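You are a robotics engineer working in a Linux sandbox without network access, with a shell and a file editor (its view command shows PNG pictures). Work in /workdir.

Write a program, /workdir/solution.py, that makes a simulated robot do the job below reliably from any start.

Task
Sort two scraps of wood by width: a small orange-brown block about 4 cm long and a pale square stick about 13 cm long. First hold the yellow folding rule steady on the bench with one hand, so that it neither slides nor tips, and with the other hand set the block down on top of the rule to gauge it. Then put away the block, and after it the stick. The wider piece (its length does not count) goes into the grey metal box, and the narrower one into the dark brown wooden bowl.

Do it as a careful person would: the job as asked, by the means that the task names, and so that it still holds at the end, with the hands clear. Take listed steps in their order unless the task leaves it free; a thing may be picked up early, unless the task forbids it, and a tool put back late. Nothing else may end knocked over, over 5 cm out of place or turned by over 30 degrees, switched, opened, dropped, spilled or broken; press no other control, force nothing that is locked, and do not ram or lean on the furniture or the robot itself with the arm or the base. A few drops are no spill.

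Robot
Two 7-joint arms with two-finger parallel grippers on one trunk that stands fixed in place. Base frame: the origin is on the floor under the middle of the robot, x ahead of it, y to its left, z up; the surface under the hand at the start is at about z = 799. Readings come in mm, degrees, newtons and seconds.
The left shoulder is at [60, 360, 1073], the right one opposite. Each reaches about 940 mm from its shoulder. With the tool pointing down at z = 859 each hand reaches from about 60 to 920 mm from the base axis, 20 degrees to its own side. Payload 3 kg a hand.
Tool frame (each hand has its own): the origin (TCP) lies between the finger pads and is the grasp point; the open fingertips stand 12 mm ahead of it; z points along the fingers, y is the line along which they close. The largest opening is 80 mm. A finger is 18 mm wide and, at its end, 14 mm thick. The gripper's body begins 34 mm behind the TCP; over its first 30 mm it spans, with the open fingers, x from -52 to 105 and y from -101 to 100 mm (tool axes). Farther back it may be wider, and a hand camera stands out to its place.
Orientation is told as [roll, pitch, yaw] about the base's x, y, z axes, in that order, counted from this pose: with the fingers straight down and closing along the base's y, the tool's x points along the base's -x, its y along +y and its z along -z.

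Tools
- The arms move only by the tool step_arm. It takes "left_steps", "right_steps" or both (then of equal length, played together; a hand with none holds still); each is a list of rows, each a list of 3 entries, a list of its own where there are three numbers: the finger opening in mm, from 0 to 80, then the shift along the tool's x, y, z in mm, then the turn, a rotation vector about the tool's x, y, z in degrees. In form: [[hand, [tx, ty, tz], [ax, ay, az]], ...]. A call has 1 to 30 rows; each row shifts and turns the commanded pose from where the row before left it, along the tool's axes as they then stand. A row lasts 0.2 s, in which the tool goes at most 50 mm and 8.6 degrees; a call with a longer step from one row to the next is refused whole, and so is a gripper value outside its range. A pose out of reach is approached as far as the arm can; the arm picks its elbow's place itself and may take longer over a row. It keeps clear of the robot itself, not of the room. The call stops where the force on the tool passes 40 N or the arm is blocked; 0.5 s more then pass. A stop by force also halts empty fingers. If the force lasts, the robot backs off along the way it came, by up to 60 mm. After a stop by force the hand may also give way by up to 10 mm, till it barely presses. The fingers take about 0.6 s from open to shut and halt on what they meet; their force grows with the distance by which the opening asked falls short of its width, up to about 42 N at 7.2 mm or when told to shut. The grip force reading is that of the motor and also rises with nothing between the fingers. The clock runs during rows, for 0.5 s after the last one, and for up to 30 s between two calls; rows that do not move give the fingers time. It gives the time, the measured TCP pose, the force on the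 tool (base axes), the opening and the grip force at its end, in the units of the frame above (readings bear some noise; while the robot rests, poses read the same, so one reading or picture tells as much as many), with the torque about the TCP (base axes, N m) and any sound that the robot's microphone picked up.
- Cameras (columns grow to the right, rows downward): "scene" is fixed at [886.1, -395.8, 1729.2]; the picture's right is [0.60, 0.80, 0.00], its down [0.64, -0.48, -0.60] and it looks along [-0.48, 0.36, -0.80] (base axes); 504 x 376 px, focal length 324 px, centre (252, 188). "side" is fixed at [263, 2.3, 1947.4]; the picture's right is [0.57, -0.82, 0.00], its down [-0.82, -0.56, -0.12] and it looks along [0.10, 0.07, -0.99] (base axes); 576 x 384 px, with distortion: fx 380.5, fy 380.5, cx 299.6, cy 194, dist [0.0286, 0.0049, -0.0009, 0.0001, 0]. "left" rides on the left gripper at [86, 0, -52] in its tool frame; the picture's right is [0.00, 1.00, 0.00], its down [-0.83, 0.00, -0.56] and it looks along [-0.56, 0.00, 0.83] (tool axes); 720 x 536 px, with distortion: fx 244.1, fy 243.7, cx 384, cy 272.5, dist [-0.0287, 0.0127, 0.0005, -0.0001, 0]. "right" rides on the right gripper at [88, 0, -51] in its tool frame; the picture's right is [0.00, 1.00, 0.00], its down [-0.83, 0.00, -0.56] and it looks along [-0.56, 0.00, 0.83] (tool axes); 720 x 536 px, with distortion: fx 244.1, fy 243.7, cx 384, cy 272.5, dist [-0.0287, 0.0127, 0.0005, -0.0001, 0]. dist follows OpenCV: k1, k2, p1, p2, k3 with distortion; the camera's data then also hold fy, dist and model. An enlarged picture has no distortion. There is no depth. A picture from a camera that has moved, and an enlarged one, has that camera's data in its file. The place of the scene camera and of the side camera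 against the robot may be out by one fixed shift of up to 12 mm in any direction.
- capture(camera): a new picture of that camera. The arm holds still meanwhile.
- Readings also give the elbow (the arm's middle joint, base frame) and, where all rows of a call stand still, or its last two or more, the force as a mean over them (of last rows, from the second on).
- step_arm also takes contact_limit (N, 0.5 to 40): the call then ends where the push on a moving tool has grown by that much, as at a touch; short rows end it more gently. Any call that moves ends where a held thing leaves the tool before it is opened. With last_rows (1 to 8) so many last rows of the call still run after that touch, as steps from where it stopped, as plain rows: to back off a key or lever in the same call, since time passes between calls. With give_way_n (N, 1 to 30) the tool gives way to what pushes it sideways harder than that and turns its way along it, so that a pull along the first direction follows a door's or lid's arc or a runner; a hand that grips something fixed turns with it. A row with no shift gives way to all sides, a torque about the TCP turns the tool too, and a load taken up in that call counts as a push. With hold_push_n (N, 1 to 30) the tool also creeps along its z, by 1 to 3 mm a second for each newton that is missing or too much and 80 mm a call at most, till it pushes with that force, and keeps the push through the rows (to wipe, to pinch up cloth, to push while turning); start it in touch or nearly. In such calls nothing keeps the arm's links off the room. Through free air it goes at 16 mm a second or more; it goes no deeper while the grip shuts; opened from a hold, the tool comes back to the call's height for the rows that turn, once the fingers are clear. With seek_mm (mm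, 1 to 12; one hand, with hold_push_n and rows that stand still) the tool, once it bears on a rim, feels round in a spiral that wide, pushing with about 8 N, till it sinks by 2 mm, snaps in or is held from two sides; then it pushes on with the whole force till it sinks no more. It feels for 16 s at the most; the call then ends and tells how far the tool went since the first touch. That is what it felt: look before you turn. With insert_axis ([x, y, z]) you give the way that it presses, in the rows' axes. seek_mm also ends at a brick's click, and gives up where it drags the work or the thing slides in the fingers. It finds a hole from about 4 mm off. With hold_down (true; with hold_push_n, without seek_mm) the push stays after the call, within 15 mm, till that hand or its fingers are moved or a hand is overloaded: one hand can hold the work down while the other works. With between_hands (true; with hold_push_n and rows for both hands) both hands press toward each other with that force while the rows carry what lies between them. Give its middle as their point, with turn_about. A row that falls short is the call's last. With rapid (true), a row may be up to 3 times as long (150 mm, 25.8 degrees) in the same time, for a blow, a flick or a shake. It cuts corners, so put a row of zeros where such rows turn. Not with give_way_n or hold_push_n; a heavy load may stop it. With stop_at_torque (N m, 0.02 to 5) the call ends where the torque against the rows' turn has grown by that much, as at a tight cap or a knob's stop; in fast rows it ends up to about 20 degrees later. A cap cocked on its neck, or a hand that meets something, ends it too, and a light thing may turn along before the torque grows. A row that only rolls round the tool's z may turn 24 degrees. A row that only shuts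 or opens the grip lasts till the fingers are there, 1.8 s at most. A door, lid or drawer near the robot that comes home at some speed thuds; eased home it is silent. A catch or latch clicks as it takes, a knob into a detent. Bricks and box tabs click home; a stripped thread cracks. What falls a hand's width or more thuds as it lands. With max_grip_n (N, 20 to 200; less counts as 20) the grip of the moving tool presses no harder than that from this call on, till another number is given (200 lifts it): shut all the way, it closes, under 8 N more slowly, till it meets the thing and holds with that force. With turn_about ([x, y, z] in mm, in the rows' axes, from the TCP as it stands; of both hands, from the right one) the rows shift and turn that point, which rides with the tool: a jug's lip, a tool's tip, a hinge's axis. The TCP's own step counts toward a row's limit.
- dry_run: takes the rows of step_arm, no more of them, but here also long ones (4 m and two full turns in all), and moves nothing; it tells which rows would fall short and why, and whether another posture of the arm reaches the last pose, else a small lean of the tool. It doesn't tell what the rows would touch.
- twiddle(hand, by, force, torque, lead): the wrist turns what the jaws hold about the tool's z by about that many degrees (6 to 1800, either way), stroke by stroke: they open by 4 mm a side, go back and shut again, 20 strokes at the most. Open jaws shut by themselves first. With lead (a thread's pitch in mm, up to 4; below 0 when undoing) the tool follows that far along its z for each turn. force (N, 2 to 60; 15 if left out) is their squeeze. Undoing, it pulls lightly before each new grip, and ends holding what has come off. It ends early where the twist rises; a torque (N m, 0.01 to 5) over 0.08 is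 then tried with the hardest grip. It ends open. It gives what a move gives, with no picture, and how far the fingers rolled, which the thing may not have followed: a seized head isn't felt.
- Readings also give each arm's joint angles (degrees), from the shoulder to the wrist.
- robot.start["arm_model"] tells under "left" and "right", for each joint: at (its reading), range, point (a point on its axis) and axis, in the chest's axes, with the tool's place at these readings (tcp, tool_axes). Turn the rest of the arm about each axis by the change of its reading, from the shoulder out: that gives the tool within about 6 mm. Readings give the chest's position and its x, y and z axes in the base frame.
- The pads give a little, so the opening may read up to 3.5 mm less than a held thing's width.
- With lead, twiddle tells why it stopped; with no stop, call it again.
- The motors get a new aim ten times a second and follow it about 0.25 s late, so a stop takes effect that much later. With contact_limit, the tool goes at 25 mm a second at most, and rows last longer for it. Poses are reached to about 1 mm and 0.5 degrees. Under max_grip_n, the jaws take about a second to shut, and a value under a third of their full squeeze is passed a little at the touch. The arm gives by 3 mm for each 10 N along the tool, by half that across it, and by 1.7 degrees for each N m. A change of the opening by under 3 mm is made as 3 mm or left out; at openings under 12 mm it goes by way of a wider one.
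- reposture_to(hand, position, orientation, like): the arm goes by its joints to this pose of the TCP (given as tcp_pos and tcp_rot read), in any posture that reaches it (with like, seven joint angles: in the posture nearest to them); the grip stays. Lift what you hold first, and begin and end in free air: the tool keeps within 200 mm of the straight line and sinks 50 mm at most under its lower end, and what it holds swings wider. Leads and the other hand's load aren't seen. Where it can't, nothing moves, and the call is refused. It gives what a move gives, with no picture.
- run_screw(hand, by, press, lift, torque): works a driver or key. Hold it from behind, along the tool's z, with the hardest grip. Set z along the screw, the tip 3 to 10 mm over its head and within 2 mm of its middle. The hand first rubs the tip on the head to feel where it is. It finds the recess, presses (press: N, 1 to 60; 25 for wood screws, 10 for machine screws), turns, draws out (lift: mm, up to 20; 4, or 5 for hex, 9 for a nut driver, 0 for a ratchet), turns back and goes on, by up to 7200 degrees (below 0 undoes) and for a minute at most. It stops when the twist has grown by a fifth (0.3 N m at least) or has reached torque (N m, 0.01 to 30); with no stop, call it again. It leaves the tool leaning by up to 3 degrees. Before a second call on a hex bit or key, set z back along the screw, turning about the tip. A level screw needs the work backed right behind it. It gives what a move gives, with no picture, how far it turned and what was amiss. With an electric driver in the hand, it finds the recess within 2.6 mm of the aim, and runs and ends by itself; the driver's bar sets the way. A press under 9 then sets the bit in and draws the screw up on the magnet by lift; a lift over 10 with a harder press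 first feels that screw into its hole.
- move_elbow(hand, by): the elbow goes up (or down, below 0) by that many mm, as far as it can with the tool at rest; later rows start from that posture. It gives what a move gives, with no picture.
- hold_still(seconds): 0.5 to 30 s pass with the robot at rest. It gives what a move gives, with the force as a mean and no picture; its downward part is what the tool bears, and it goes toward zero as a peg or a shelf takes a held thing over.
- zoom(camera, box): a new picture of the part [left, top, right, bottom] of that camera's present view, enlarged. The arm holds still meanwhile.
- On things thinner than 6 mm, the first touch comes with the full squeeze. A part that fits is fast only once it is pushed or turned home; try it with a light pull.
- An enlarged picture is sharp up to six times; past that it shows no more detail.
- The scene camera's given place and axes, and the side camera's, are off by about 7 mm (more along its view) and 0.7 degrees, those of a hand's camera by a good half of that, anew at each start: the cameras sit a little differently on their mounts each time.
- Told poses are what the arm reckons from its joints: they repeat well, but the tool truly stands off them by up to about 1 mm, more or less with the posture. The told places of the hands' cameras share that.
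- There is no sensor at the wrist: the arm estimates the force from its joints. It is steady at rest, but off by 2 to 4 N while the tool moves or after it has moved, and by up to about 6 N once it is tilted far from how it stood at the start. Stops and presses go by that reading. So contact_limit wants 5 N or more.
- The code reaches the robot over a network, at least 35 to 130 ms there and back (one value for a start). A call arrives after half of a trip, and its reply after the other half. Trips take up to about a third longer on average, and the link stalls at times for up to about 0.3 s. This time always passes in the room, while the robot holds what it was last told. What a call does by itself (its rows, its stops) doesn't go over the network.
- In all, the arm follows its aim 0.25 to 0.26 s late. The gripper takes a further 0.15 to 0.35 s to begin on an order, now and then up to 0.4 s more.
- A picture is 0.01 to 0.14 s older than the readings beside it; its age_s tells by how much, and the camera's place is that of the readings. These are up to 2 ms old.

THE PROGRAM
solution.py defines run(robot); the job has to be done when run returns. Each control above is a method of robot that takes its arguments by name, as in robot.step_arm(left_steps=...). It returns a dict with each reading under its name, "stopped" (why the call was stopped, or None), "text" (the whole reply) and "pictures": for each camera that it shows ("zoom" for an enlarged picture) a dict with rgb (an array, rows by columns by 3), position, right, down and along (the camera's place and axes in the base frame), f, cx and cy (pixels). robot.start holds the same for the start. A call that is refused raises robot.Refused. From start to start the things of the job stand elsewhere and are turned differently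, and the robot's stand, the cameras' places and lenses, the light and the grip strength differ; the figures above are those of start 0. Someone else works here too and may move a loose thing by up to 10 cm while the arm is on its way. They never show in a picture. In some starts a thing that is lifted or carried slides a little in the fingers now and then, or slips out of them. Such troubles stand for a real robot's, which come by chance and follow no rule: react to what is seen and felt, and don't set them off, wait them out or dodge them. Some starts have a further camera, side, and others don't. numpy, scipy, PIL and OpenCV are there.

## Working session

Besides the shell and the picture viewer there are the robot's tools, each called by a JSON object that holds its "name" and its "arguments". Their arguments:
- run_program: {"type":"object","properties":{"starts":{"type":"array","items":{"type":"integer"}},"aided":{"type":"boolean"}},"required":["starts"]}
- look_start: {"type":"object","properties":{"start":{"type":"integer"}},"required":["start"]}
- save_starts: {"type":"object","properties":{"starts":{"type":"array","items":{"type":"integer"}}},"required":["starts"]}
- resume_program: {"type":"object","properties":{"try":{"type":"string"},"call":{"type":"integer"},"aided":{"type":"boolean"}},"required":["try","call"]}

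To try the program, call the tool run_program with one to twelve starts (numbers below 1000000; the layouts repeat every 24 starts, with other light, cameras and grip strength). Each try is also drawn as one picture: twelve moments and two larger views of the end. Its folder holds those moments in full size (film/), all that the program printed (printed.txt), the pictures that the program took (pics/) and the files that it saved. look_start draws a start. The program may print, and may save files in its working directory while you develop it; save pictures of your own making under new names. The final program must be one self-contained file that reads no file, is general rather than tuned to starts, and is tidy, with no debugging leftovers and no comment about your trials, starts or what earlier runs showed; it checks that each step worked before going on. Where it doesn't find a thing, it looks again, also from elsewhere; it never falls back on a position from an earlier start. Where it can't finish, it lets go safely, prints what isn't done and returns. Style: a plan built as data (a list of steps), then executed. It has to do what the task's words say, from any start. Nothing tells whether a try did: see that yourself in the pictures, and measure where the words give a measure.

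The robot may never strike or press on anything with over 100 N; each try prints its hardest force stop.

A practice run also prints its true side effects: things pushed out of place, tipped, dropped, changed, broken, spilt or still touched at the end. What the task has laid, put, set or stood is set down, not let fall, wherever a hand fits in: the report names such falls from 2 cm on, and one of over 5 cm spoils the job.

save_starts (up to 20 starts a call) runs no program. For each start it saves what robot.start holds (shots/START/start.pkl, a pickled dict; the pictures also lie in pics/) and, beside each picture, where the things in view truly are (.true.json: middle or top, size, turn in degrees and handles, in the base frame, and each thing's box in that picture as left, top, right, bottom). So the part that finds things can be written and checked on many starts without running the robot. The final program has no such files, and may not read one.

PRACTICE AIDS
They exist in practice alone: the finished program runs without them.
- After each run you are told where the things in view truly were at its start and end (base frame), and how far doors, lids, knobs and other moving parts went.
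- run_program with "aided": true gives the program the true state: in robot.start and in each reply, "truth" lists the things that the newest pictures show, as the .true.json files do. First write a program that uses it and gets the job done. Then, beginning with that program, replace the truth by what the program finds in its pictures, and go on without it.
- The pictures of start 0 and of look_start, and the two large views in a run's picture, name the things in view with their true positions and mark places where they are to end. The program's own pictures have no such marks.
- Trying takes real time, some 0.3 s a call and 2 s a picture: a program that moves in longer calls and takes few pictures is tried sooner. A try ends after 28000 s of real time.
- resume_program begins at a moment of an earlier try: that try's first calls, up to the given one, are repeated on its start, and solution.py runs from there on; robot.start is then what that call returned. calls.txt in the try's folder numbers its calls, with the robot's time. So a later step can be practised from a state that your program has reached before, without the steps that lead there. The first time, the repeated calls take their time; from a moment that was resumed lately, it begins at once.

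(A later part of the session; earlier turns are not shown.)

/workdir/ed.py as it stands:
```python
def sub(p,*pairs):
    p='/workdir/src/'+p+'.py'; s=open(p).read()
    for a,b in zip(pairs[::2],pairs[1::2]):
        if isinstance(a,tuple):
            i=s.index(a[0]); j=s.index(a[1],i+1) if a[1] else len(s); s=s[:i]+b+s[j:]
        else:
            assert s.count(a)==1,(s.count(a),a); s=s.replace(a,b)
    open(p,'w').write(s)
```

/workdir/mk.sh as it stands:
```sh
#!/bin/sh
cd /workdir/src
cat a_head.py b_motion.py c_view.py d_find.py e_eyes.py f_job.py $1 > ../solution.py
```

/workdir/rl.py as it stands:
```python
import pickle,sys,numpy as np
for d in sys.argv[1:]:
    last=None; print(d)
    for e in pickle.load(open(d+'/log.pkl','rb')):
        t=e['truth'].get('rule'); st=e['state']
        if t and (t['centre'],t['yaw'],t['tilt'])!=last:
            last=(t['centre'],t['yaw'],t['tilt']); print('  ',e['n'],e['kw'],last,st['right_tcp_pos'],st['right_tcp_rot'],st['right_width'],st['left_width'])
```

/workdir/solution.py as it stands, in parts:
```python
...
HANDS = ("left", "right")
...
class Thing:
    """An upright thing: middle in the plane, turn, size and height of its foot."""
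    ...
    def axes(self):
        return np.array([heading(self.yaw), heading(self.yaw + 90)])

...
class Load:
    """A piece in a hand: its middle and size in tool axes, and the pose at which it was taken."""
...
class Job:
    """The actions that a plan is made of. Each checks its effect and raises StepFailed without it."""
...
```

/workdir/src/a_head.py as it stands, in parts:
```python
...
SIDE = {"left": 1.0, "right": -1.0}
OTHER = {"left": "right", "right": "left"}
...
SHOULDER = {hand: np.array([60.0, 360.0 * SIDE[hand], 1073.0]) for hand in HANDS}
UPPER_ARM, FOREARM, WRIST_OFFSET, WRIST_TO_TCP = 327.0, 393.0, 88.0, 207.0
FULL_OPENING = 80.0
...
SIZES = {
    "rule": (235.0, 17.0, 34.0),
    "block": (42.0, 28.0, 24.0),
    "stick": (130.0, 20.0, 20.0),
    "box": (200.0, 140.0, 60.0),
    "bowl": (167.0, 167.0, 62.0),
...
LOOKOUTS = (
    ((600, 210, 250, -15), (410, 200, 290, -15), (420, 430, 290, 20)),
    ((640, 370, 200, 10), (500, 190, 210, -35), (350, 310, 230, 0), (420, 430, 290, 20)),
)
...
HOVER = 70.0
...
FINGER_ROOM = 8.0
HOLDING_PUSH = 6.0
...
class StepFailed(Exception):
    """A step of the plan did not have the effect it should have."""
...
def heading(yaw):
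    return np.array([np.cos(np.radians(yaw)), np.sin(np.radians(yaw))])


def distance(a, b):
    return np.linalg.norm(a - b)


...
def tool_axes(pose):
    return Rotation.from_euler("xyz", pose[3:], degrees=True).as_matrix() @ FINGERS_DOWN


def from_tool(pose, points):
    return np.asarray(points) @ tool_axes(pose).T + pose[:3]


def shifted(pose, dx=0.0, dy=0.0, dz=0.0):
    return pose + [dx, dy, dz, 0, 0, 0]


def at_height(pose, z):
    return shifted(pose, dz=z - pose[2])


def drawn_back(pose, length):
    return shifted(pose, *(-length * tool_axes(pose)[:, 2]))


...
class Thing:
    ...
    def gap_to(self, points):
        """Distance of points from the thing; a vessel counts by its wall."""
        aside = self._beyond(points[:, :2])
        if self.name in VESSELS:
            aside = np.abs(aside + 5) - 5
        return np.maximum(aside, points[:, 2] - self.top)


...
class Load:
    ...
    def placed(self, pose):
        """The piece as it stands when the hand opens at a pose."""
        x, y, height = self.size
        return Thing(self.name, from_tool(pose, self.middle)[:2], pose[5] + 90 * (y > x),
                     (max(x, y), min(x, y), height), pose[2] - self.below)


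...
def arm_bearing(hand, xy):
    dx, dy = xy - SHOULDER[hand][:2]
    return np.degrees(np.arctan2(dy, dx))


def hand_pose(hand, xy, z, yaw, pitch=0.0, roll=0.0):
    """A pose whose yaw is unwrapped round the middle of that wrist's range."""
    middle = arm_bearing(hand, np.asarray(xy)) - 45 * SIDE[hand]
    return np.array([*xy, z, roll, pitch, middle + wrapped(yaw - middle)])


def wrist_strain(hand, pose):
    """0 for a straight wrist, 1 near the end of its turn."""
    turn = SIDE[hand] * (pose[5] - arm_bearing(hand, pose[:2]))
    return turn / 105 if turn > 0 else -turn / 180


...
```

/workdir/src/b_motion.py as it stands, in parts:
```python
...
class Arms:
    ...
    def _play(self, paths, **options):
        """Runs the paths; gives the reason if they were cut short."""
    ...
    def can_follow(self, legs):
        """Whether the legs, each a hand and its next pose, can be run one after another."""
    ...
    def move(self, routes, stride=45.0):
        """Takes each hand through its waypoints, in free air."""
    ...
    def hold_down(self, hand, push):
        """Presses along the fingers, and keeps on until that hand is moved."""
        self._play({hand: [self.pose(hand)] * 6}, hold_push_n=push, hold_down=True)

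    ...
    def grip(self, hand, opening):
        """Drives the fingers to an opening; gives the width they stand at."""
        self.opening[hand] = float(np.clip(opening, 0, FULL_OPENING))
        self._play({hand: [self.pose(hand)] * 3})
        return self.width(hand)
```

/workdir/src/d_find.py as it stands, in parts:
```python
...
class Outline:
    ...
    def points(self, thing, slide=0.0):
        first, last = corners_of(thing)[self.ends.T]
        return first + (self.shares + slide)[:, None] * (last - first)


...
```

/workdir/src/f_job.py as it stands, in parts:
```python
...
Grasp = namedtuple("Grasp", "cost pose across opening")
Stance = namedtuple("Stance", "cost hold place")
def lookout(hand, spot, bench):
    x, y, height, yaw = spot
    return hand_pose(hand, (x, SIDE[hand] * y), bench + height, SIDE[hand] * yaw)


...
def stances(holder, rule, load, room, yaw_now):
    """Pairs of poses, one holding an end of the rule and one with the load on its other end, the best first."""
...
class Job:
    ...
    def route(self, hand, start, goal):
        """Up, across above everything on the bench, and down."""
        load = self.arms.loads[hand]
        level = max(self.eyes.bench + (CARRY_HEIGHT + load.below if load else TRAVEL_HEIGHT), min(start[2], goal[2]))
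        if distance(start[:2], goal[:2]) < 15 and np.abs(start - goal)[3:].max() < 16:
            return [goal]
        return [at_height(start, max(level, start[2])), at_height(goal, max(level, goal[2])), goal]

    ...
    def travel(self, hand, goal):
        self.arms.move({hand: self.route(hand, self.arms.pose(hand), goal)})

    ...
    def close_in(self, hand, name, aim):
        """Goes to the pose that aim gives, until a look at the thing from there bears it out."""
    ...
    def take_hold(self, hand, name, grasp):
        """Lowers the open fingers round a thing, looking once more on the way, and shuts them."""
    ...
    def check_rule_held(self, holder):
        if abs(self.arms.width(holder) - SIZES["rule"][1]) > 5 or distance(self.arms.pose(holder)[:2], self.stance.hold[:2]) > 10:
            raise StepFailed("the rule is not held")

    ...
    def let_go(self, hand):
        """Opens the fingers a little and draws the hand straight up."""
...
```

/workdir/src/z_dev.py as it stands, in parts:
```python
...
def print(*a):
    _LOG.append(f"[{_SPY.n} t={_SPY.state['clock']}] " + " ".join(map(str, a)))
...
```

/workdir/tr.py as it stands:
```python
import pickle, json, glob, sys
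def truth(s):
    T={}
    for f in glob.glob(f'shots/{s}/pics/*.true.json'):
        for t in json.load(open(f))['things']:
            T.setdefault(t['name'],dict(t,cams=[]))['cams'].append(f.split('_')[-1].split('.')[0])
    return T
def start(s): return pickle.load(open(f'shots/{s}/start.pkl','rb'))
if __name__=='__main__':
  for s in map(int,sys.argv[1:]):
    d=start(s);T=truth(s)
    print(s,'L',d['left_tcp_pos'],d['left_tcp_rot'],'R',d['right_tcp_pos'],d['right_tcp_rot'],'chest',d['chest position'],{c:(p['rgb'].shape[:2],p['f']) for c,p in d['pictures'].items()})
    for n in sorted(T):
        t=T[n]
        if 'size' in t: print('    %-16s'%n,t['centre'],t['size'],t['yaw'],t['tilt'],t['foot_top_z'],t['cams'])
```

```bash
cd /workdir && cp -r src src_v1 && python - <<'E'
from ed import sub
sub('a_head',
'''# Heights over the bench: of the foot of a carried piece, and of an empty hand that
# travels, has let go, or looks for a thing. HOVER is counted from a grasp.
CARRY_HEIGHT, TRAVEL_HEIGHT, CLEAR_HEIGHT, OVERVIEW_HEIGHT = 80.0, 100.0, 125.0, 230.0
''','''# Heights over the bench: of the foot of a carried piece, and of an empty hand that
# travels or looks for a thing. HOVER is counted from a grasp.
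CARRY_HEIGHT, TRAVEL_HEIGHT, OVERVIEW_HEIGHT = 80.0, 100.0, 230.0
''')
sub('b_motion',
'''        """Presses along the fingers, and keeps on until that hand is moved."""
        self._play({hand: [self.pose(hand)] * 6}, hold_push_n=push, hold_down=True)
''','''        """Presses straight down, and keeps on until that hand is moved."""
        down = -tool_axes(self.pose(hand))[2]
        self._play({hand: [self.pose(hand)] * 6}, hold_push_n=push, hold_down=True, insert_axis=down.tolist())
''')
sub('f_job',
'''Stance = namedtuple("Stance", "cost hold place")''','''Stance = namedtuple("Stance", "cost hold place wait")''',
'''class Room:''','''def standby(hand, place):
    """Where a hand waits with its load: swung aside about its shoulder from a place on the rule."""
    shoulder = SHOULDER[hand][:2]
    reach = np.clip(distance(place[:2], shoulder), 400, 620)
    swing = SIDE[hand] * np.degrees(150 / reach)
    xy = shoulder + reach * heading(arm_bearing(hand, place[:2]) + swing)
    return hand_pose(hand, xy, place[2] + CARRY_HEIGHT - SIZES["rule"][2], place[5] + swing)


class Room:''',
'found.append(Stance(cost, hold, place))','found.append(Stance(cost, hold, place, standby(placer, place)))',
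('    def travel(self','    def survey'),'''    def travel(self, hand, goal):
        if not self.arms.can_follow(self.legs(hand, goal)):
            raise StepFailed(f"the {hand} arm has no free way")
        self.arms.move({hand: self.route(hand, self.arms.pose(hand), goal)})

    def park(self, hand):
        pose, load = lookout(hand, LOOKOUTS[0][-1], self.eyes.bench), self.arms.loads[hand]
        if load:
            pose = at_height(pose, self.eyes.bench + CARRY_HEIGHT + load.below)
        else:
            self.arms.opening[hand] = FULL_OPENING
        self.travel(hand, pose)

''',
('    def hold_rule(self','    def check_rule_held'),'''    def choose_stance(self, holder):
        """The best stance at the rule that both arms can get into."""
        arms, placer = self.arms, OTHER[holder]
        load = arms.loads[placer]
        room = Room(self.eyes, "rule", self.blocked, load.name)
        for stance in stances(holder, self.things["rule"], load, room, arms.pose(holder)[5])[:60]:
            _, hold, place, wait = stance
            nearer = shifted(place, *(12 * (hold - place)[:2] / distance(hold[:2], place[:2])))
            legs = self.legs(placer, wait) + self.legs(holder, drawn_back(hold, HOVER), hold)
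            legs += [(placer, pose) for pose in [*self.route(placer, wait, nearer), drawn_back(nearer, HOVER)]]
            if arms.can_follow(legs):
                return stance
        raise StepFailed("there is no room for both hands at the rule")

    def hold_rule(self, holder):
        """Grips one end of the rule and presses it to the bench, leaving the other end for the other hand."""
        arms, placer = self.arms, OTHER[holder]

        def aim():
            self.stance = self.choose_stance(holder)
            if np.abs(arms.pose(placer) - self.stance.wait).max() > 30:
                self.travel(placer, self.stance.wait)
            return drawn_back(self.stance.hold, HOVER)

        self.close_in(holder, "rule", aim)
        width = self.things["rule"].size[1]
        self.take_hold(holder, "rule", Grasp(self.stance.cost, self.stance.hold, width, width + 2 * FINGER_ROOM))
        arms.hold_down(holder, HOLDING_PUSH)
        self.check_rule_held(holder)

''',
('    def let_go(self','    def put_in'),'''    def let_go(self, hand):
        """Opens the fingers a little and draws the hand back along them."""
        arms, load = self.arms, self.arms.loads[hand]
        if load:
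            self.things[load.name] = load.placed(arms.pose(hand))
        arms.loads[hand] = None
        if arms.opening[hand] == 0:
            arms.grip(hand, arms.width(hand) + 2 * FINGER_ROOM)
        if arms.pose(hand)[2] < self.eyes.bench + TRAVEL_HEIGHT:
            arms.move({hand: [drawn_back(arms.pose(hand), HOVER)]}, stride=25.0)

    def withdraw(self, hand):
        self.let_go(hand)
        self.park(hand)

    def release_rule(self, holder):
        """Takes the other hand aside, so that the holding one can leave the way it came."""
        if self.arms.opening[holder] == 0:
            self.travel(OTHER[holder], self.stance.wait)
        self.withdraw(holder)

''',
'Job.withdraw, (holder,), back=1','Job.release_rule, (holder,), back=1')
E
./mk.sh z_dev.py && python -c "import solution"
```

```text
(no output)
```

{"name": "run_program", "arguments": {"starts": [14], "aided": true}}

```text
start 14: the program ran to its end; ended at 189 s after 132 calls; force stops 0; side effects: none; picture: runs/010_start14/film.png
truly, at the start (base frame, mm): folding rule middle [376.0, 246.0, 818.0], turned -167.0 degrees; wood offcut middle [547.0, 89.0, 813.0], turned -132.0 degrees; offcut tray middle [526.0, 437.0, 831.0], turned -97.0 degrees; ash pen blank middle [607.0, -185.0, 811.0], turned -3.0 degrees; walnut bowl middle [403.0, -313.0, 832.0], turned 126.0 degrees; tailstock lock lever middle [919.0, 5.0, 1030.0], turned to -0.0 degrees (shut 0.0, open 80.0); oil bottle cap middle [910.0, -264.0, 954.0], turned -88.0 degrees; tailstock handwheel middle [1014.0, -59.0, 1181.0], turned to 0.0 degrees (shut 0.0, open 9000.0); skew scraper middle [722.0, 296.0, 818.0], turned 90.0 degrees; felt buffer middle [804.0, -212.0, 825.0], turned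 -88.0 degrees; banjo lock lever middle [863.0, 471.0, 940.0], turned to -0.0 degrees (shut 0.0, open 70.0); tailstock quill middle [1011.0, 53.0, 1179.0], slid to 0.0 (shut 0.0, open 75.0); finishing oil bottle middle [910.0, -264.0, 880.0], turned -88.0 degrees; tailstock middle [1018.0, 24.0, 1056.0], slid to 0.0 (shut 0.0, open 380.0); meter power button middle [691.0, -360.0, 823.0], slid to -0.0 (shut 0.0, open 2.0); dovetail scraper middle [788.0, 259.0, 818.0], turned 93.0 degrees
truly, at the end (base frame, mm): folding rule middle [376.0, 247.0, 818.0], turned -166.0 degrees; wood offcut middle [525.0, 437.0, 817.0], turned 173.0 degrees; offcut tray middle [526.0, 437.0, 831.0], turned -97.0 degrees; ash pen blank middle [403.0, -313.0, 843.0], turned 1.0 degrees; walnut bowl middle [403.0, -313.0, 832.0], turned 126.0 degrees; paint brush middle [595.0, -618.0, 807.0], turned -86.0 degrees; meter power button middle [691.0, -360.0, 823.0], slid to -0.0 (shut 0.0, open 2.0); moisture meter middle [732.0, -359.0, 812.0], turned 2.0 degrees; wax tin lid middle [671.0, -656.0, 832.0], turned -88.0 degrees; skew scraper middle [722.0, 296.0, 818.0], turned 90.0 degrees; oak bowl middle [757.0, -493.0, 829.0], turned -88.0 degrees; wax tin middle [671.0, -656.0, 818.0], turned -88.0 degrees
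truly, parts that move: tailstock lock lever turns from 0 (shut) to 80 (open) degrees: -0 at the start, -0 to -0 on the way, -0 at the end; tailstock handwheel turns from 0 (shut) to 9000 (open) degrees: 0 at the start, 0 to 0 on the way, 0 at the end; banjo lock lever turns from 0 (shut) to 70 (open) degrees: -0 at the start, -0 to -0 on the way, -0 at the end; tailstock quill slides from 0 (shut) to 75 (open) mm: 0 at the start, 0 to 0 on the way, 0 at the end; tailstock slides from 0 (shut) to 380 (open) mm: 0 at the start, 0 to 0 on the way, 0 at the end; meter power button slides from 0 (shut) to 2 (open) mm: -0 at the start, -0 to -0 on the way, -0 at the end; main switch turns from 0 (shut) to 90 (open) degrees: 90 at the start, 90 to 90 on the way, 90 at the end; cherry faceplate screw turns from 0 (shut) to 180 (open) degrees: 0 at the start, 0 to 0 on the way, 0 at the end
```

```bash
cd /workdir && python sm.py 'runs/010*' && python rl.py runs/010_start14 && grep "hold_down\|stances\|OK" runs/010_start14/dev.txt | cut -c1-200
```

```text
010_start14 bench 800.8(490) 800.9(490) 801 ev 0.72 1.96 0.88 1.20 1.11 132 t=188.7 DONE
      [29 t=44.6]    text right hand would fall short: row 5, 6, 7, 8, 9, 10, 11 (row 5: joint 7 at its end (1 is at the shoulder); short by 236.0 mm and 48.0 degrees; no clear posture reaches the
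      [30 t=44.6]    text right hand would fall short: row 5, 6, 7, 8, 9, 10, 11 (row 5: joint 7 at its end (1 is at the shoulder); short by 236.0 mm and 48.0 degrees; no clear posture reaches the
      [37 t=55.2]    text right hand would fall short: row 3, 4, 5 (row 3: the arm would meet the other arm; short by 12.0 mm and 0.0 degrees; another posture of the arm reaches the last pose)
      [38 t=55.2]    text left hand would fall short: row 2, 3, 4, 5, 6, 7, 8, 9, 10, 11, 12, 13 (row 2: joint 2, 7 at its end (1 is at the shoulder); short by 2.0 mm and 72.0 degrees; another pos
      [36 t=55.2]   stances 65 (19.4, [283.0, 225.0, 833.0, 0.0, -30.0, 14.0], [453.0, 266.0, 852.0, 0.0, 0.0, -166.0])
runs/010_start14
   0 {} ([376.0, 246.0, 818.0], -167.0, 0) [671.2, -141.5, 1159.9] [0.0, 0.0, 0.0] 80.1 80.1
   49 {'hold_push_n': 6.0, 'hold_down': True, 'insert_axis': [0.26218917864086466, 0.005052791461780327, 0.9650032662649761]} ([376.0, 247.0, 818.0], -167.0, 0) [283.8, 225.0, 825.1] [-0.2, -15.2, 13.5] 17.0 28.1
   54 {} ([376.0, 248.0, 818.0], -167.0, 0) [283.5, 225.3, 824.8] [-0.2, -15.2, 13.5] 17.0 28.1
   55 {'contact_limit': 6.0} ([376.0, 247.0, 818.0], -167.0, 0) [283.1, 224.9, 825.1] [-0.2, -15.2, 13.5] 17.0 28.1
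   81 {} ([376.0, 247.0, 818.0], -166.0, 0) [284.1, 224.9, 823.1] [-0.2, -15.1, 13.5] 33.0 27.2
[28 t=44.6] OK pick_up left block 19.0 {'block': ([546.0, 89.0, 832.0], -132.0, 0)}
[28 t=44.6]   stances 66 (43.5, [468.0, 268.0, 833.0, 0.0, 0.0, 193.0], [319.0, 234.0, 852.0, 0.0, 0.0, 13.0])
[36 t=55.2]   stances 65 (19.4, [283.0, 225.0, 833.0, 0.0, -30.0, 14.0], [453.0, 266.0, 852.0, 0.0, 0.0, -166.0])
[49 t=70.7]   hold_down [ 2.838e+02  2.250e+02  8.251e+02 -2.000e-01 -1.520e+01  1.350e+01] [0.5, -2.2, 8.4] [376.0, 247.0, 818.0]
[49 t=70.7] OK hold_rule right {'rule': ([376.0, 247.0, 818.0], -167.0, 0)}
[61 t=87.0] OK set_on_rule left block {'rule': ([376.0, 247.0, 818.0], -167.0, 0), 'block': ([453.0, 266.0, 847.0], -166.0, 0)}
[77 t=110.8] OK pick_up left block 13.0 {'block': ([453.0, 265.0, 867.0], -166.0, 0)}
[95 t=147.0] OK put_in left block box {'block': ([525.0, 437.0, 817.0], 173.0, 0), 'box': ([526.0, 437.0, 831.0], -97.0, 0)}
[118 t=171.5] OK pick_up right stick 19.0 {'stick': ([606.0, -185.0, 831.0], -3.0, 0)}
[130 t=186.1] OK put_in right stick bowl {'stick': ([403.0, -313.0, 843.0], 1.0, 1), 'bowl': ([403.0, -313.0, 832.0], 126.0, 0)}
```

View /workdir/runs/010_start14/film.png

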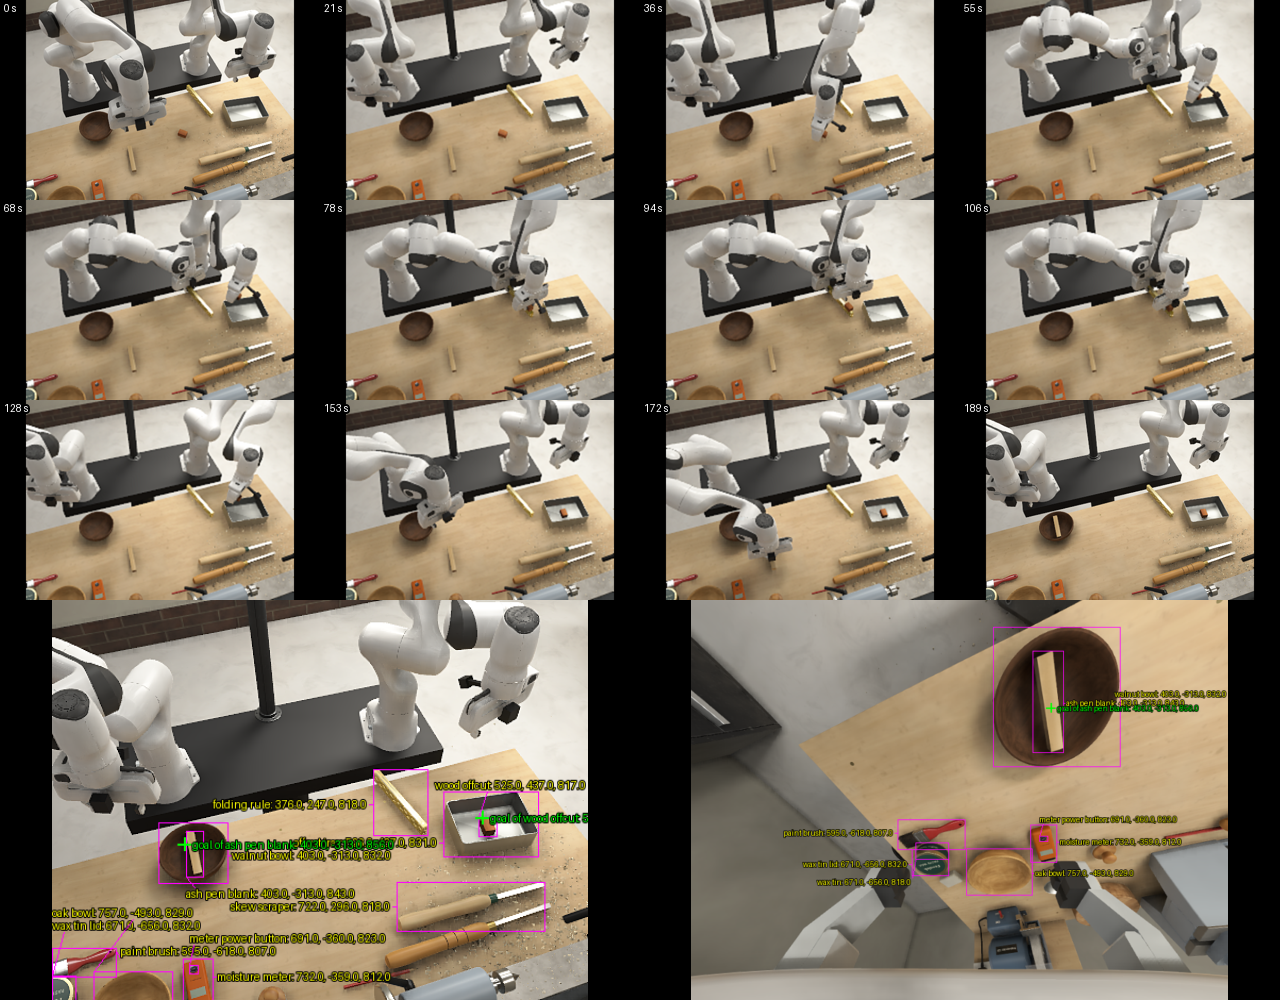

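```bash
cd /workdir && cat > src/x_exp.py <<'E'


def run(robot):
    import pickle, time
    job = Job(robot); arms = job.arms; out = []
    job.eyes.clutter = lambda xy: np.zeros((1, 3))
    arms.move({h: [lookout(h, LOOKOUTS[0][-1], 800.)] for h in HANDS})
    rng = np.random.default_rng(int(robot.start["right_tcp_pos"][0] * 10))
    real = arms.can_follow
    count = [0]
    def cf(legs):
        count[0] += 1
        return real(legs)
    arms.can_follow = cf
    for k in range(70):
        if k % 10 == 0:
            arms.loads["left"] = None
            xy = rng.uniform([560, -50], [700, 330])
            arms.move({"left": [hand_pose("left", xy, 930, arm_bearing("left", xy) + rng.uniform(-110, 60))]})
        p = arms.pose("left")
        arms.loads["left"] = Load("block", np.array([0, 0, 5.]), np.array([42., 28, 24]), p)
        while True:
            rule = Thing("rule", rng.uniform([300, -290], [610, 350]), rng.uniform(0, 180), SIZES["rule"], 800.)
            if rule.xy[0] - 118 * abs(rule.axes[0][0]) > 245: break
        job.things["rule"] = rule
        count[0] = 0; t = time.time()
        try: s = job.choose_stance("right")
        except StepFailed: s = None
        out.append((rule.xy, rule.yaw, count[0], s and tuple(s), time.time() - t))
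    pickle.dump(out, open("st.pkl", "wb"))
E
./mk.sh x_exp.py; cp solution.py /tmp/exp.py
```

```text
(no output)
```

{"name": "run_program", "arguments": {"starts": [0,7], "aided": true}}

```text
start 0: the program crashed; ended at 9 s after 2 calls; force stops 0; side effects: none; picture: runs/011_start0/film.png
truly, at the start (base frame, mm): folding rule middle [398.0, 105.0, 816.0], turned 105.0 degrees; wood offcut middle [615.0, 299.0, 811.0], turned -146.0 degrees; offcut tray middle [376.0, 468.0, 829.0], turned -92.0 degrees; ash pen blank middle [730.0, -166.0, 809.0], turned 128.0 degrees; walnut bowl middle [492.0, -318.0, 830.0], turned 110.0 degrees; skew scraper middle [755.0, 327.0, 817.0], turned 89.0 degrees; banjo lock lever middle [897.0, 500.0, 938.0], turned to -0.0 degrees (shut 0.0, open 70.0)
truly, at the end (base frame, mm): folding rule middle [398.0, 105.0, 816.0], turned 105.0 degrees; wood offcut middle [615.0, 299.0, 811.0], turned -146.0 degrees; offcut tray middle [376.0, 468.0, 829.0], turned -92.0 degrees; ash pen blank middle [730.0, -166.0, 809.0], turned 128.0 degrees; walnut bowl middle [492.0, -318.0, 830.0], turned 110.0 degrees; pencil middle [852.0, 58.0, 803.0], turned 87.0 degrees; tailstock lock lever middle [950.0, 33.0, 1028.0], turned to -0.0 degrees (shut 0.0, open 80.0); dovetail scraper middle [821.0, 288.0, 817.0], turned 92.0 degrees; skew scraper middle [755.0, 327.0, 817.0], turned 89.0 degrees; felt buffer middle [832.0, -182.0, 823.0], turned -89.0 degrees; paint brush middle [620.0, -587.0, 806.0], turned -87.0 degrees; tailstock middle [1049.0, 52.0, 1054.0], slid to 0.0 (shut 0.0, open 380.0); oil bottle cap middle [938.0, -235.0, 953.0], turned -89.0 degrees; finishing oil bottle middle [938.0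, -235.0, 878.0], turned -89.0 degrees; meter power button middle [718.0, -330.0, 822.0], slid to -0.0 (shut 0.0, open 2.0); moisture meter middle [759.0, -329.0, 810.0], turned 1.0 degrees
truly, parts that move: banjo lock lever turns from 0 (shut) to 70 (open) degrees: -0 at the start, -0 to -0 on the way, -0 at the end; meter power button slides from 0 (shut) to 2 (open) mm: -0 at the start, -0 to -0 on the way, -0 at the end; tailstock lock lever turns from 0 (shut) to 80 (open) degrees: -0 at the start, -0 to -0 on the way, -0 at the end; tailstock slides from 0 (shut) to 380 (open) mm: 0 at the start, 0 to 0 on the way, 0 at the end
Traceback (most recent call last):
  File "solution.py", line 1307, in run
    try: s = job.choose_stance("right")
             ~~~~~~~~~~~~~~~~~^^^^^^^^^
  File "solution.py", line 1106, in choose_stance
    for stance in stances(holder, self.things["rule"], load, room, arms.pose(holder)[5])[:60]:
                  ~~~~~~~^^^^^^^^^^^^^^^^^^^^^^^^^^^^^^^^^^^^^^^^^^^^^^^^^^^^^^^^^^^^^^^
  File "solution.py", line 965, in stances
    cost = room.cost(holder, pose, opening) + 0.02 * abs(pose[5] - yaw_now)
           ~~~~~~~~~^^^^^^^^^^^^^^^^^^^^^^^
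  File "solution.py", line 921, in cost
    gap = min(points[:, 2].min() - self.bench, *(thing.gap_to(points).min() for thing in self.others))
TypeError: 'numpy.float64' object is not iterable

start 7: the program crashed; ended at 9 s after 2 calls; force stops 0; side effects: none; picture: runs/011_start7/film.png
truly, at the start (base frame, mm): folding rule middle [463.0, -53.0, 824.0], turned 161.0 degrees; wood offcut middle [660.0, -34.0, 819.0], turned 1.0 degrees; offcut tray middle [591.0, 246.0, 837.0], turned -128.0 degrees; ash pen blank middle [660.0, -253.0, 817.0], turned -3.0 degrees; walnut bowl middle [547.0, -449.0, 838.0], turned 96.0 degrees; skew scraper middle [808.0, 325.0, 825.0], turned 90.0 degrees
truly, at the end (base frame, mm): folding rule middle [463.0, -53.0, 824.0], turned 161.0 degrees; wood offcut middle [660.0, -34.0, 819.0], turned 1.0 degrees; offcut tray middle [591.0, 246.0, 837.0], turned -128.0 degrees; ash pen blank middle [660.0, -253.0, 817.0], turned -3.0 degrees; walnut bowl middle [547.0, -449.0, 838.0], turned 96.0 degrees; skew scraper middle [808.0, 325.0, 825.0], turned 90.0 degrees; dovetail scraper middle [874.0, 287.0, 824.0], turned 93.0 degrees; pencil middle [908.0, 57.0, 811.0], turned 88.0 degrees; paint brush middle [681.0, -590.0, 814.0], turned -86.0 degrees
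Traceback (most recent call last):
  File "solution.py", line 1307, in run
    try: s = job.choose_stance("right")
             ~~~~~~~~~~~~~~~~~^^^^^^^^^
  File "solution.py", line 1106, in choose_stance
    for stance in stances(holder, self.things["rule"], load, room, arms.pose(holder)[5])[:60]:
                  ~~~~~~~^^^^^^^^^^^^^^^^^^^^^^^^^^^^^^^^^^^^^^^^^^^^^^^^^^^^^^^^^^^^^^^
  File "solution.py", line 965, in stances
    cost = room.cost(holder, pose, opening) + 0.02 * abs(pose[5] - yaw_now)
           ~~~~~~~~~^^^^^^^^^^^^^^^^^^^^^^^
  File "solution.py", line 921, in cost
    gap = min(points[:, 2].min() - self.bench, *(thing.gap_to(points).min() for thing in self.others))
TypeError: 'numpy.float64' object is not iterable
```

```bash
cd /workdir && python - <<'E'
from ed import sub
sub('f_job','gap = min(points[:, 2].min() - self.bench, *(thing.gap_to(points).min() for thing in self.others))','gap = min([points[:, 2].min() - self.bench] + [thing.gap_to(points).min() for thing in self.others])')
sub('x_exp','range(70)','range(140)')
E
./mk.sh x_exp.py
```

```text
(no output)
```

{"name": "run_program", "arguments": {"starts": [7], "aided": true}}

```text
start 7: the program ran to its end; ended at 167 s after 655 calls; force stops 0; side effects: none; picture: runs/012_start7/film.png
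truly, at the start (base frame, mm): folding rule middle [463.0, -53.0, 824.0], turned 161.0 degrees; wood offcut middle [660.0, -34.0, 819.0], turned 1.0 degrees; offcut tray middle [591.0, 246.0, 837.0], turned -128.0 degrees; ash pen blank middle [660.0, -253.0, 817.0], turned -3.0 degrees; walnut bowl middle [547.0, -449.0, 838.0], turned 96.0 degrees; skew scraper middle [808.0, 325.0, 825.0], turned 90.0 degrees
truly, at the end (base frame, mm): folding rule middle [463.0, -53.0, 824.0], turned 161.0 degrees; wood offcut middle [660.0, -34.0, 819.0], turned 1.0 degrees; offcut tray middle [591.0, 246.0, 837.0], turned -128.0 degrees; ash pen blank middle [660.0, -253.0, 817.0], turned -3.0 degrees; walnut bowl middle [547.0, -449.0, 838.0], turned 96.0 degrees; skew scraper middle [808.0, 325.0, 825.0], turned 90.0 degrees; dovetail scraper middle [874.0, 287.0, 824.0], turned 93.0 degrees; pencil middle [908.0, 57.0, 811.0], turned 88.0 degrees; banjo lock lever middle [948.0, 500.0, 946.0], turned to -0.0 degrees (shut 0.0, open 70.0); paint brush middle [681.0, -590.0, 814.0], turned -86.0 degrees
truly, parts that move: tailstock lock lever turns from 0 (shut) to 80 (open) degrees: -0 at the start, -0 to -0 on the way, -0 at the end; banjo lock lever turns from 0 (shut) to 70 (open) degrees: -0 at the start, -0 to -0 on the way, -0 at the end; meter power button slides from 0 (shut) to 2 (open) mm: -0 at the start, -0 to -0 on the way, -0 at the end; tool rest lock handle turns from 0 (shut) to 50 (open) degrees: -0 at the start, -0 to -0 on the way, -0 at the end
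```

```bash
cd /workdir && cat > st.py <<'E'
import pickle,sys,numpy as np,collections
o=pickle.load(open(sys.argv[1]+'/st.pkl','rb'))
print(sorted(collections.Counter(e[2] for e in o).items()))
for xy,yaw,n,s,t in o:
    if n>1 or not s: print(xy.round(),round(yaw),n,s and (round(s[0]),s[1].round().tolist(),s[2].round().tolist()),round(t,1))
E
python st.py runs/012_start7
```

```text
[(1, 112), (2, 5), (3, 3), (4, 3), (5, 3), (9, 1), (10, 2), (22, 1), (26, 1), (32, 1), (33, 1), (42, 2), (44, 2), (48, 1), (60, 2)]
[ 455. -282.] 6 4 (12, [383.0, -289.0, 824.0, 0.0, -15.0, 6.0], [534.0, -274.0, 851.0, 0.0, 0.0, -174.0]) 2.8
[ 460. -238.] 11 4 (11, [388.0, -251.0, 824.0, 0.0, -15.0, 11.0], [538.0, -223.0, 851.0, 0.0, 0.0, -169.0]) 2.6
[ 392. -234.] 40 5 (10, [319.0, -295.0, 824.0, 0.0, 0.0, 40.0], [453.0, -182.0, 851.0, 0.0, 0.0, -140.0]) 4.0
[ 515. -198.] 121 2 (11, [564.0, -280.0, 832.0, 0.0, -15.0, 121.0], [473.0, -130.0, 851.0, 0.0, 0.0, -59.0]) 1.6
[374.  83.] 155 2 (12, [461.0, 42.0, 824.0, 0.0, 30.0, -25.0], [302.0, 117.0, 851.0, 0.0, 0.0, -25.0]) 1.3
[304. 297.] 76 42 None 22.5
[545. 153.] 169 22 (27, [451.0, 172.0, 832.0, 0.0, -30.0, -11.0], [623.0, 137.0, 851.0, 0.0, 0.0, -191.0]) 15.1
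[424. 253.] 165 10 (15, [516.0, 228.0, 824.0, 0.0, 15.0, -15.0], [347.0, 274.0, 851.0, 0.0, 0.0, -15.0]) 4.1
[601. 238.] 6 2 (25, [506.0, 228.0, 832.0, 0.0, -30.0, 6.0], [680.0, 245.0, 851.0, 0.0, 0.0, -174.0]) 1.1
[326. 207.] 102 44 None 14.5
[315. 248.] 118 44 None 14.5
[364. 343.] 4 60 None 49.9
[545. 282.] 169 26 (28, [451.0, 300.0, 832.0, 0.0, -30.0, -11.0], [623.0, 268.0, 851.0, 0.0, 0.0, -11.0]) 14.9
[307. 308.] 96 42 None 22.9
[483. 298.] 153 9 (14, [568.0, 255.0, 824.0, 0.0, 0.0, 153.0], [412.0, 335.0, 851.0, 0.0, 0.0, -27.0]) 5.8
[ 415. -169.] 26 4 (10, [350.0, -201.0, 824.0, 0.0, -15.0, 26.0], [486.0, -134.0, 851.0, 0.0, 0.0, -154.0]) 2.2
[ 597. -240.] 25 48 None 24.1
[ 372. -216.] 20 32 (26, [304.0, -241.0, 832.0, 0.0, 0.0, 20.0], [447.0, -189.0, 851.0, 0.0, 0.0, -160.0]) 19.5
[ 538. -227.] 22 2 (9, [450.0, -263.0, 832.0, 0.0, -15.0, 22.0], [612.0, -198.0, 851.0, 0.0, 0.0, -158.0]) 1.6
[406. 335.] 159 5 (13, [473.0, 309.0, 824.0, 0.0, -15.0, 159.0], [331.0, 363.0, 851.0, 0.0, 0.0, -21.0]) 3.3
[ 525. -195.] 127 2 (12, [582.0, -272.0, 824.0, 0.0, 30.0, -53.0], [477.0, -132.0, 851.0, 0.0, 0.0, -53.0]) 1.4
[ 528. -282.] 117 3 (12, [571.0, -367.0, 824.0, 0.0, 30.0, -63.0], [492.0, -211.0, 851.0, 0.0, 0.0, -63.0]) 1.8
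[ 509. -237.] 13 10 (16, [416.0, -258.0, 824.0, 0.0, -15.0, 13.0], [586.0, -219.0, 851.0, 0.0, 0.0, 13.0]) 5.6
[585. 261.] 154 33 (29, [499.0, 302.0, 832.0, 0.0, -30.0, -26.0], [657.0, 226.0, 851.0, 0.0, 0.0, -26.0]) 20.7
[359. 240.] 132 3 (11, [423.0, 169.0, 824.0, 0.0, -15.0, 132.0], [320.0, 282.0, 851.0, 0.0, 0.0, -48.0]) 1.9
[446. 186.] 6 3 (18, [351.0, 176.0, 832.0, 0.0, -30.0, 6.0], [525.0, 195.0, 851.0, 0.0, 0.0, 6.0]) 2.8
[521. -99.] 4 5 (17, [426.0, -106.0, 832.0, 0.0, -30.0, 4.0], [601.0, -94.0, 851.0, 0.0, 0.0, 4.0]) 2.7
[581. 280.] 145 60 None 40.5
```

```bash
cd /workdir && python - <<'E'
import tr,numpy as np
from scipy.spatial.transform import Rotation as R
m=tr.start(0)['arm_model']['left']
print(m if len(str(m))<1500 else m.keys())
J=m['joints'] if 'joints' in m else None
if J:
    S=np.array(J[1]['point']);E=np.array(J[3]['point']);W=np.array(J[5]['point'])
    for q in np.linspace(*J[3]['range'],12):
        w=E+R.from_rotvec(np.array(J[3]['axis'])*(q-J[3]['at']),degrees=True).apply(W-E); print(round(q),round(np.linalg.norm(w-S)))
print({s:tr.start(s)['chest position'] for s in range(0,20,3)})
E
```

```text
{'at': [-1.8, -14.58, -1.15, 118.57, -0.25, 75.99, -2.71], 'range': [[-164.0, 164.0], [-99.0, 99.0], [-164.0, 164.0], [6.0, 174.0], [-164.0, 164.0], [-33.0, 179.0], [-209.0, 119.0]], 'point': [[60.0, 360.0, 0.0], [60.0, 360.0, 0.0], [-19.5, 357.5, 305.8], [60.2, 361.7, 326.6], [452.3, 381.5, 313.8], [452.3, 381.5, 313.8], [540.2, 385.8, 206.8]], 'axis': [[0.0, 0.0, -1.0], [-0.0314, 0.9995, 0.0], [0.2516, 0.0079, -0.9678], [-0.0507, 0.9987, -0.005], [-0.9691, -0.048, 0.2418], [-0.0496, 0.9988, -0.0009], [-0.0003, 0.0009, 1.0]], 'slides': [False, False, False, False, False, False, False], 'tcp': [540.2, 385.7, 106.8], 'tool_axes': [[-1.0, -0.0024, -0.0003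], [-0.0024, 1.0, -0.0009], [0.0003, -0.0009, -1.0]]}
{0: [0.1, 0.0, 1073.0], 3: [-0.1, -0.1, 1073.0], 6: [-0.1, 0.0, 1073.1], 9: [-0.0, -0.0, 1072.9], 12: [0.1, 0.0, 1073.1], 15: [0.1, 0.1, 1073.1], 18: [-0.1, 0.1, 1073.0]}
```

```bash
cd /workdir && python - <<'E'
import tr,numpy as np
from scipy.spatial.transform import Rotation as R
m=tr.start(0)['arm_model']['left']
P=np.array(m['point']);S,E,W=P[1],P[3],P[5]
for q in (6,15,27,40,60,150,160,165,170,174):
    w=E+R.from_rotvec(np.array(m['axis'][3])*(q-m['at'][3]),degrees=True).apply(W-E); print(round(q),round(np.linalg.norm(w-S)))
E
```

```text
6 708
15 716
27 719
40 715
60 690
150 347
160 292
165 264
170 235
174 213
```

```bash
cd /workdir && python - <<'E'
from ed import sub
sub('a_head',
'''UPPER_ARM, FOREARM, WRIST_OFFSET, WRIST_TO_TCP = 327.0, 393.0, 88.0, 207.0
''','''UPPER_ARM, FOREARM, WRIST_OFFSET, WRIST_TO_TCP = 327.0, 393.0, 88.0, 207.0
FOLDED_ARM = 213.0
''',
('def arm_line','    span = np'),'''def wrist_place(hand, pose):
    outward = np.append(heading(arm_bearing(hand, pose[:2])), 0)
    return from_tool(pose, [0, 0, -WRIST_TO_TCP]) - WRIST_OFFSET * outward


def reach_to_spare(hand, pose):
    """How far an arm is from being fully stretched or fully folded."""
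    span = distance(wrist_place(hand, pose), SHOULDER[hand])
    return min(span - FOLDED_ARM, UPPER_ARM + FOREARM - span)


def arm_line(hand, pose):
    """Points along the middle of an arm with its elbow up."""
    shoulder, wrist = SHOULDER[hand], wrist_place(hand, pose)
''',
'span = np.linalg.norm(wrist - shoulder)','span = distance(wrist, shoulder)',
'joints = [from_tool(pose, [0, 0, -110]), back, wrist, elbow]','joints = [*from_tool(pose, [[0, 0, -110], [0, 0, -WRIST_TO_TCP]]), wrist, elbow]')
sub('b_motion',
'''            for hand, path in paths.items():
                path.append(pose if hand == mover else path[-1])
''','''            for hand, path in paths.items():
                path.extend(np.linspace(path[-1], pose if hand == mover else path[-1], 3)[1:])
''')
sub('f_job',
'''        strain = wrist_strain(hand, pose)
        if strain > 1:
''','''        strain, spare = wrist_strain(hand, pose), reach_to_spare(hand, pose)
        if strain > 1 or spare < 0:
''',
'''        return 3 * max(0, 5 - gap) + 20 * max(0, 3 - gap) + 2 * np.sqrt(crowded) + 40 * tried + 6 * strain ** 2
''','''        tightness = 3 * max(0, 5 - gap) + 20 * max(0, 3 - gap) + 2 * np.sqrt(crowded)
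        return tightness + 40 * tried + 6 * strain ** 2 + 0.3 * max(0, 30 - spare)
''',
'(0, 90, 180, 270), (38, 60))','(0, 90, 180, 270), (38, 60, 85, 110))')
E
./mk.sh x_exp.py
```

```text
(no output)
```

{"name": "run_program", "arguments": {"starts": [7], "aided": true}}

```text
start 7: the program ran to its end; ended at 195 s after 321 calls; force stops 0; side effects: none; picture: runs/013_start7/film.png
truly, at the start (base frame, mm): folding rule middle [463.0, -53.0, 824.0], turned 161.0 degrees; wood offcut middle [660.0, -34.0, 819.0], turned 1.0 degrees; offcut tray middle [591.0, 246.0, 837.0], turned -128.0 degrees; ash pen blank middle [660.0, -253.0, 817.0], turned -3.0 degrees; walnut bowl middle [547.0, -449.0, 838.0], turned 96.0 degrees; skew scraper middle [808.0, 325.0, 825.0], turned 90.0 degrees
truly, at the end (base frame, mm): folding rule middle [463.0, -53.0, 824.0], turned 161.0 degrees; wood offcut middle [660.0, -34.0, 819.0], turned 1.0 degrees; offcut tray middle [532.0, 246.0, 837.0], turned -127.0 degrees; ash pen blank middle [660.0, -253.0, 817.0], turned -3.0 degrees; walnut bowl middle [547.0, -449.0, 838.0], turned 96.0 degrees; skew scraper middle [808.0, 325.0, 825.0], turned 90.0 degrees; dovetail scraper middle [874.0, 287.0, 824.0], turned 93.0 degrees; pencil middle [908.0, 57.0, 811.0], turned 88.0 degrees; banjo lock lever middle [948.0, 500.0, 946.0], turned to -0.0 degrees (shut 0.0, open 70.0); paint brush middle [681.0, -590.0, 814.0], turned -86.0 degrees
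truly, parts that move: tailstock lock lever turns from 0 (shut) to 80 (open) degrees: -0 at the start, -0 to -0 on the way, -0 at the end; banjo lock lever turns from 0 (shut) to 70 (open) degrees: -0 at the start, -0 to -0 on the way, -0 at the end; meter power button slides from 0 (shut) to 2 (open) mm: -0 at the start, -0 to -0 on the way, -0 at the end; tool rest lock handle turns from 0 (shut) to 50 (open) degrees: -0 at the start, -0 to -0 on the way, -0 at the end
```

```bash
cd /workdir && python st.py runs/013_start7
```

```text
[(0, 6), (1, 124), (2, 3), (3, 2), (5, 1), (8, 1), (39, 1), (58, 1), (60, 1)]
[ 324. -161.] 92 0 None 0.8
[ 455. -282.] 6 60 None 33.6
[ 392. -234.] 40 0 None 0.9
[374.  83.] 155 2 (12, [461.0, 42.0, 824.0, 0.0, 30.0, -25.0], [302.0, 117.0, 851.0, 0.0, 0.0, -25.0]) 1.9
[304. 297.] 76 0 None 0.8
[ 370. -203.] 112 2 (11, [405.0, -292.0, 832.0, 0.0, -15.0, 112.0], [340.0, -129.0, 851.0, 0.0, 0.0, -68.0]) 2.3
[315. 248.] 118 0 None 0.8
[364. 343.] 4 39 (43, [268.0, 336.0, 824.0, 0.0, 15.0, 184.0], [443.0, 349.0, 851.0, 0.0, 0.0, -176.0]) 43.6
[307. 308.] 96 0 None 0.8
[ 597. -240.] 25 8 None 6.3
[ 372. -216.] 20 58 None 69.1
[ 538. -227.] 22 3 (12, [450.0, -263.0, 832.0, 0.0, -15.0, 22.0], [612.0, -198.0, 851.0, 0.0, 0.0, -158.0]) 3.0
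[406. 335.] 159 5 (37, [316.0, 369.0, 824.0, 0.0, -15.0, -21.0], [480.0, 306.0, 851.0, 0.0, 0.0, -21.0]) 5.8
[ 525. -195.] 127 2 (12, [582.0, -272.0, 824.0, 0.0, 30.0, -53.0], [477.0, -132.0, 851.0, 0.0, 0.0, -53.0]) 2.2
[ 528. -282.] 117 3 (12, [571.0, -367.0, 824.0, 0.0, 30.0, -63.0], [492.0, -211.0, 851.0, 0.0, 0.0, -63.0]) 2.8
[581. 280.] 145 0 None 0.8
```

```bash
cd /workdir && python - <<'E'
from ed import sub
sub('f_job',
'''        strain, spare = wrist_strain(hand, pose), reach_to_spare(hand, pose)
        if strain > 1 or spare < 0:
''','''        strain = wrist_strain(hand, pose)
        if strain > 1:
''','0.3 * max(0, 30 - spare)','0.2 * max(0, 20 - reach_to_spare(hand, pose))')
sub('a_head','"""How far an arm is from being fully stretched or fully folded."""','"""Roughly how far an arm is from being fully stretched or fully folded."""')
E
./mk.sh x_exp.py
```

```text
(no output)
```

{"name": "run_program", "arguments": {"starts": [7], "aided": true}}

```text
start 7: the program ran to its end; ended at 199 s after 406 calls; force stops 0; side effects: none; picture: runs/014_start7/film.png
truly, at the start (base frame, mm): folding rule middle [463.0, -53.0, 824.0], turned 161.0 degrees; wood offcut middle [660.0, -34.0, 819.0], turned 1.0 degrees; offcut tray middle [591.0, 246.0, 837.0], turned -128.0 degrees; ash pen blank middle [660.0, -253.0, 817.0], turned -3.0 degrees; walnut bowl middle [547.0, -449.0, 838.0], turned 96.0 degrees; skew scraper middle [808.0, 325.0, 825.0], turned 90.0 degrees
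truly, at the end (base frame, mm): folding rule middle [463.0, -53.0, 824.0], turned 161.0 degrees; wood offcut middle [660.0, -34.0, 819.0], turned 1.0 degrees; offcut tray middle [591.0, 246.0, 837.0], turned -128.0 degrees; ash pen blank middle [660.0, -253.0, 817.0], turned -3.0 degrees; walnut bowl middle [547.0, -449.0, 838.0], turned 96.0 degrees; skew scraper middle [808.0, 325.0, 825.0], turned 90.0 degrees; dovetail scraper middle [874.0, 287.0, 824.0], turned 93.0 degrees; pencil middle [908.0, 57.0, 811.0], turned 88.0 degrees; banjo lock lever middle [948.0, 500.0, 946.0], turned to -0.0 degrees (shut 0.0, open 70.0); paint brush middle [681.0, -590.0, 814.0], turned -86.0 degrees
truly, parts that move: tailstock lock lever turns from 0 (shut) to 80 (open) degrees: -0 at the start, -0 to -0 on the way, -0 at the end; banjo lock lever turns from 0 (shut) to 70 (open) degrees: -0 at the start, -0 to -0 on the way, -0 at the end; meter power button slides from 0 (shut) to 2 (open) mm: -0 at the start, -0 to -0 on the way, -0 at the end; tool rest lock handle turns from 0 (shut) to 50 (open) degrees: -0 at the start, -0 to -0 on the way, -0 at the end
```

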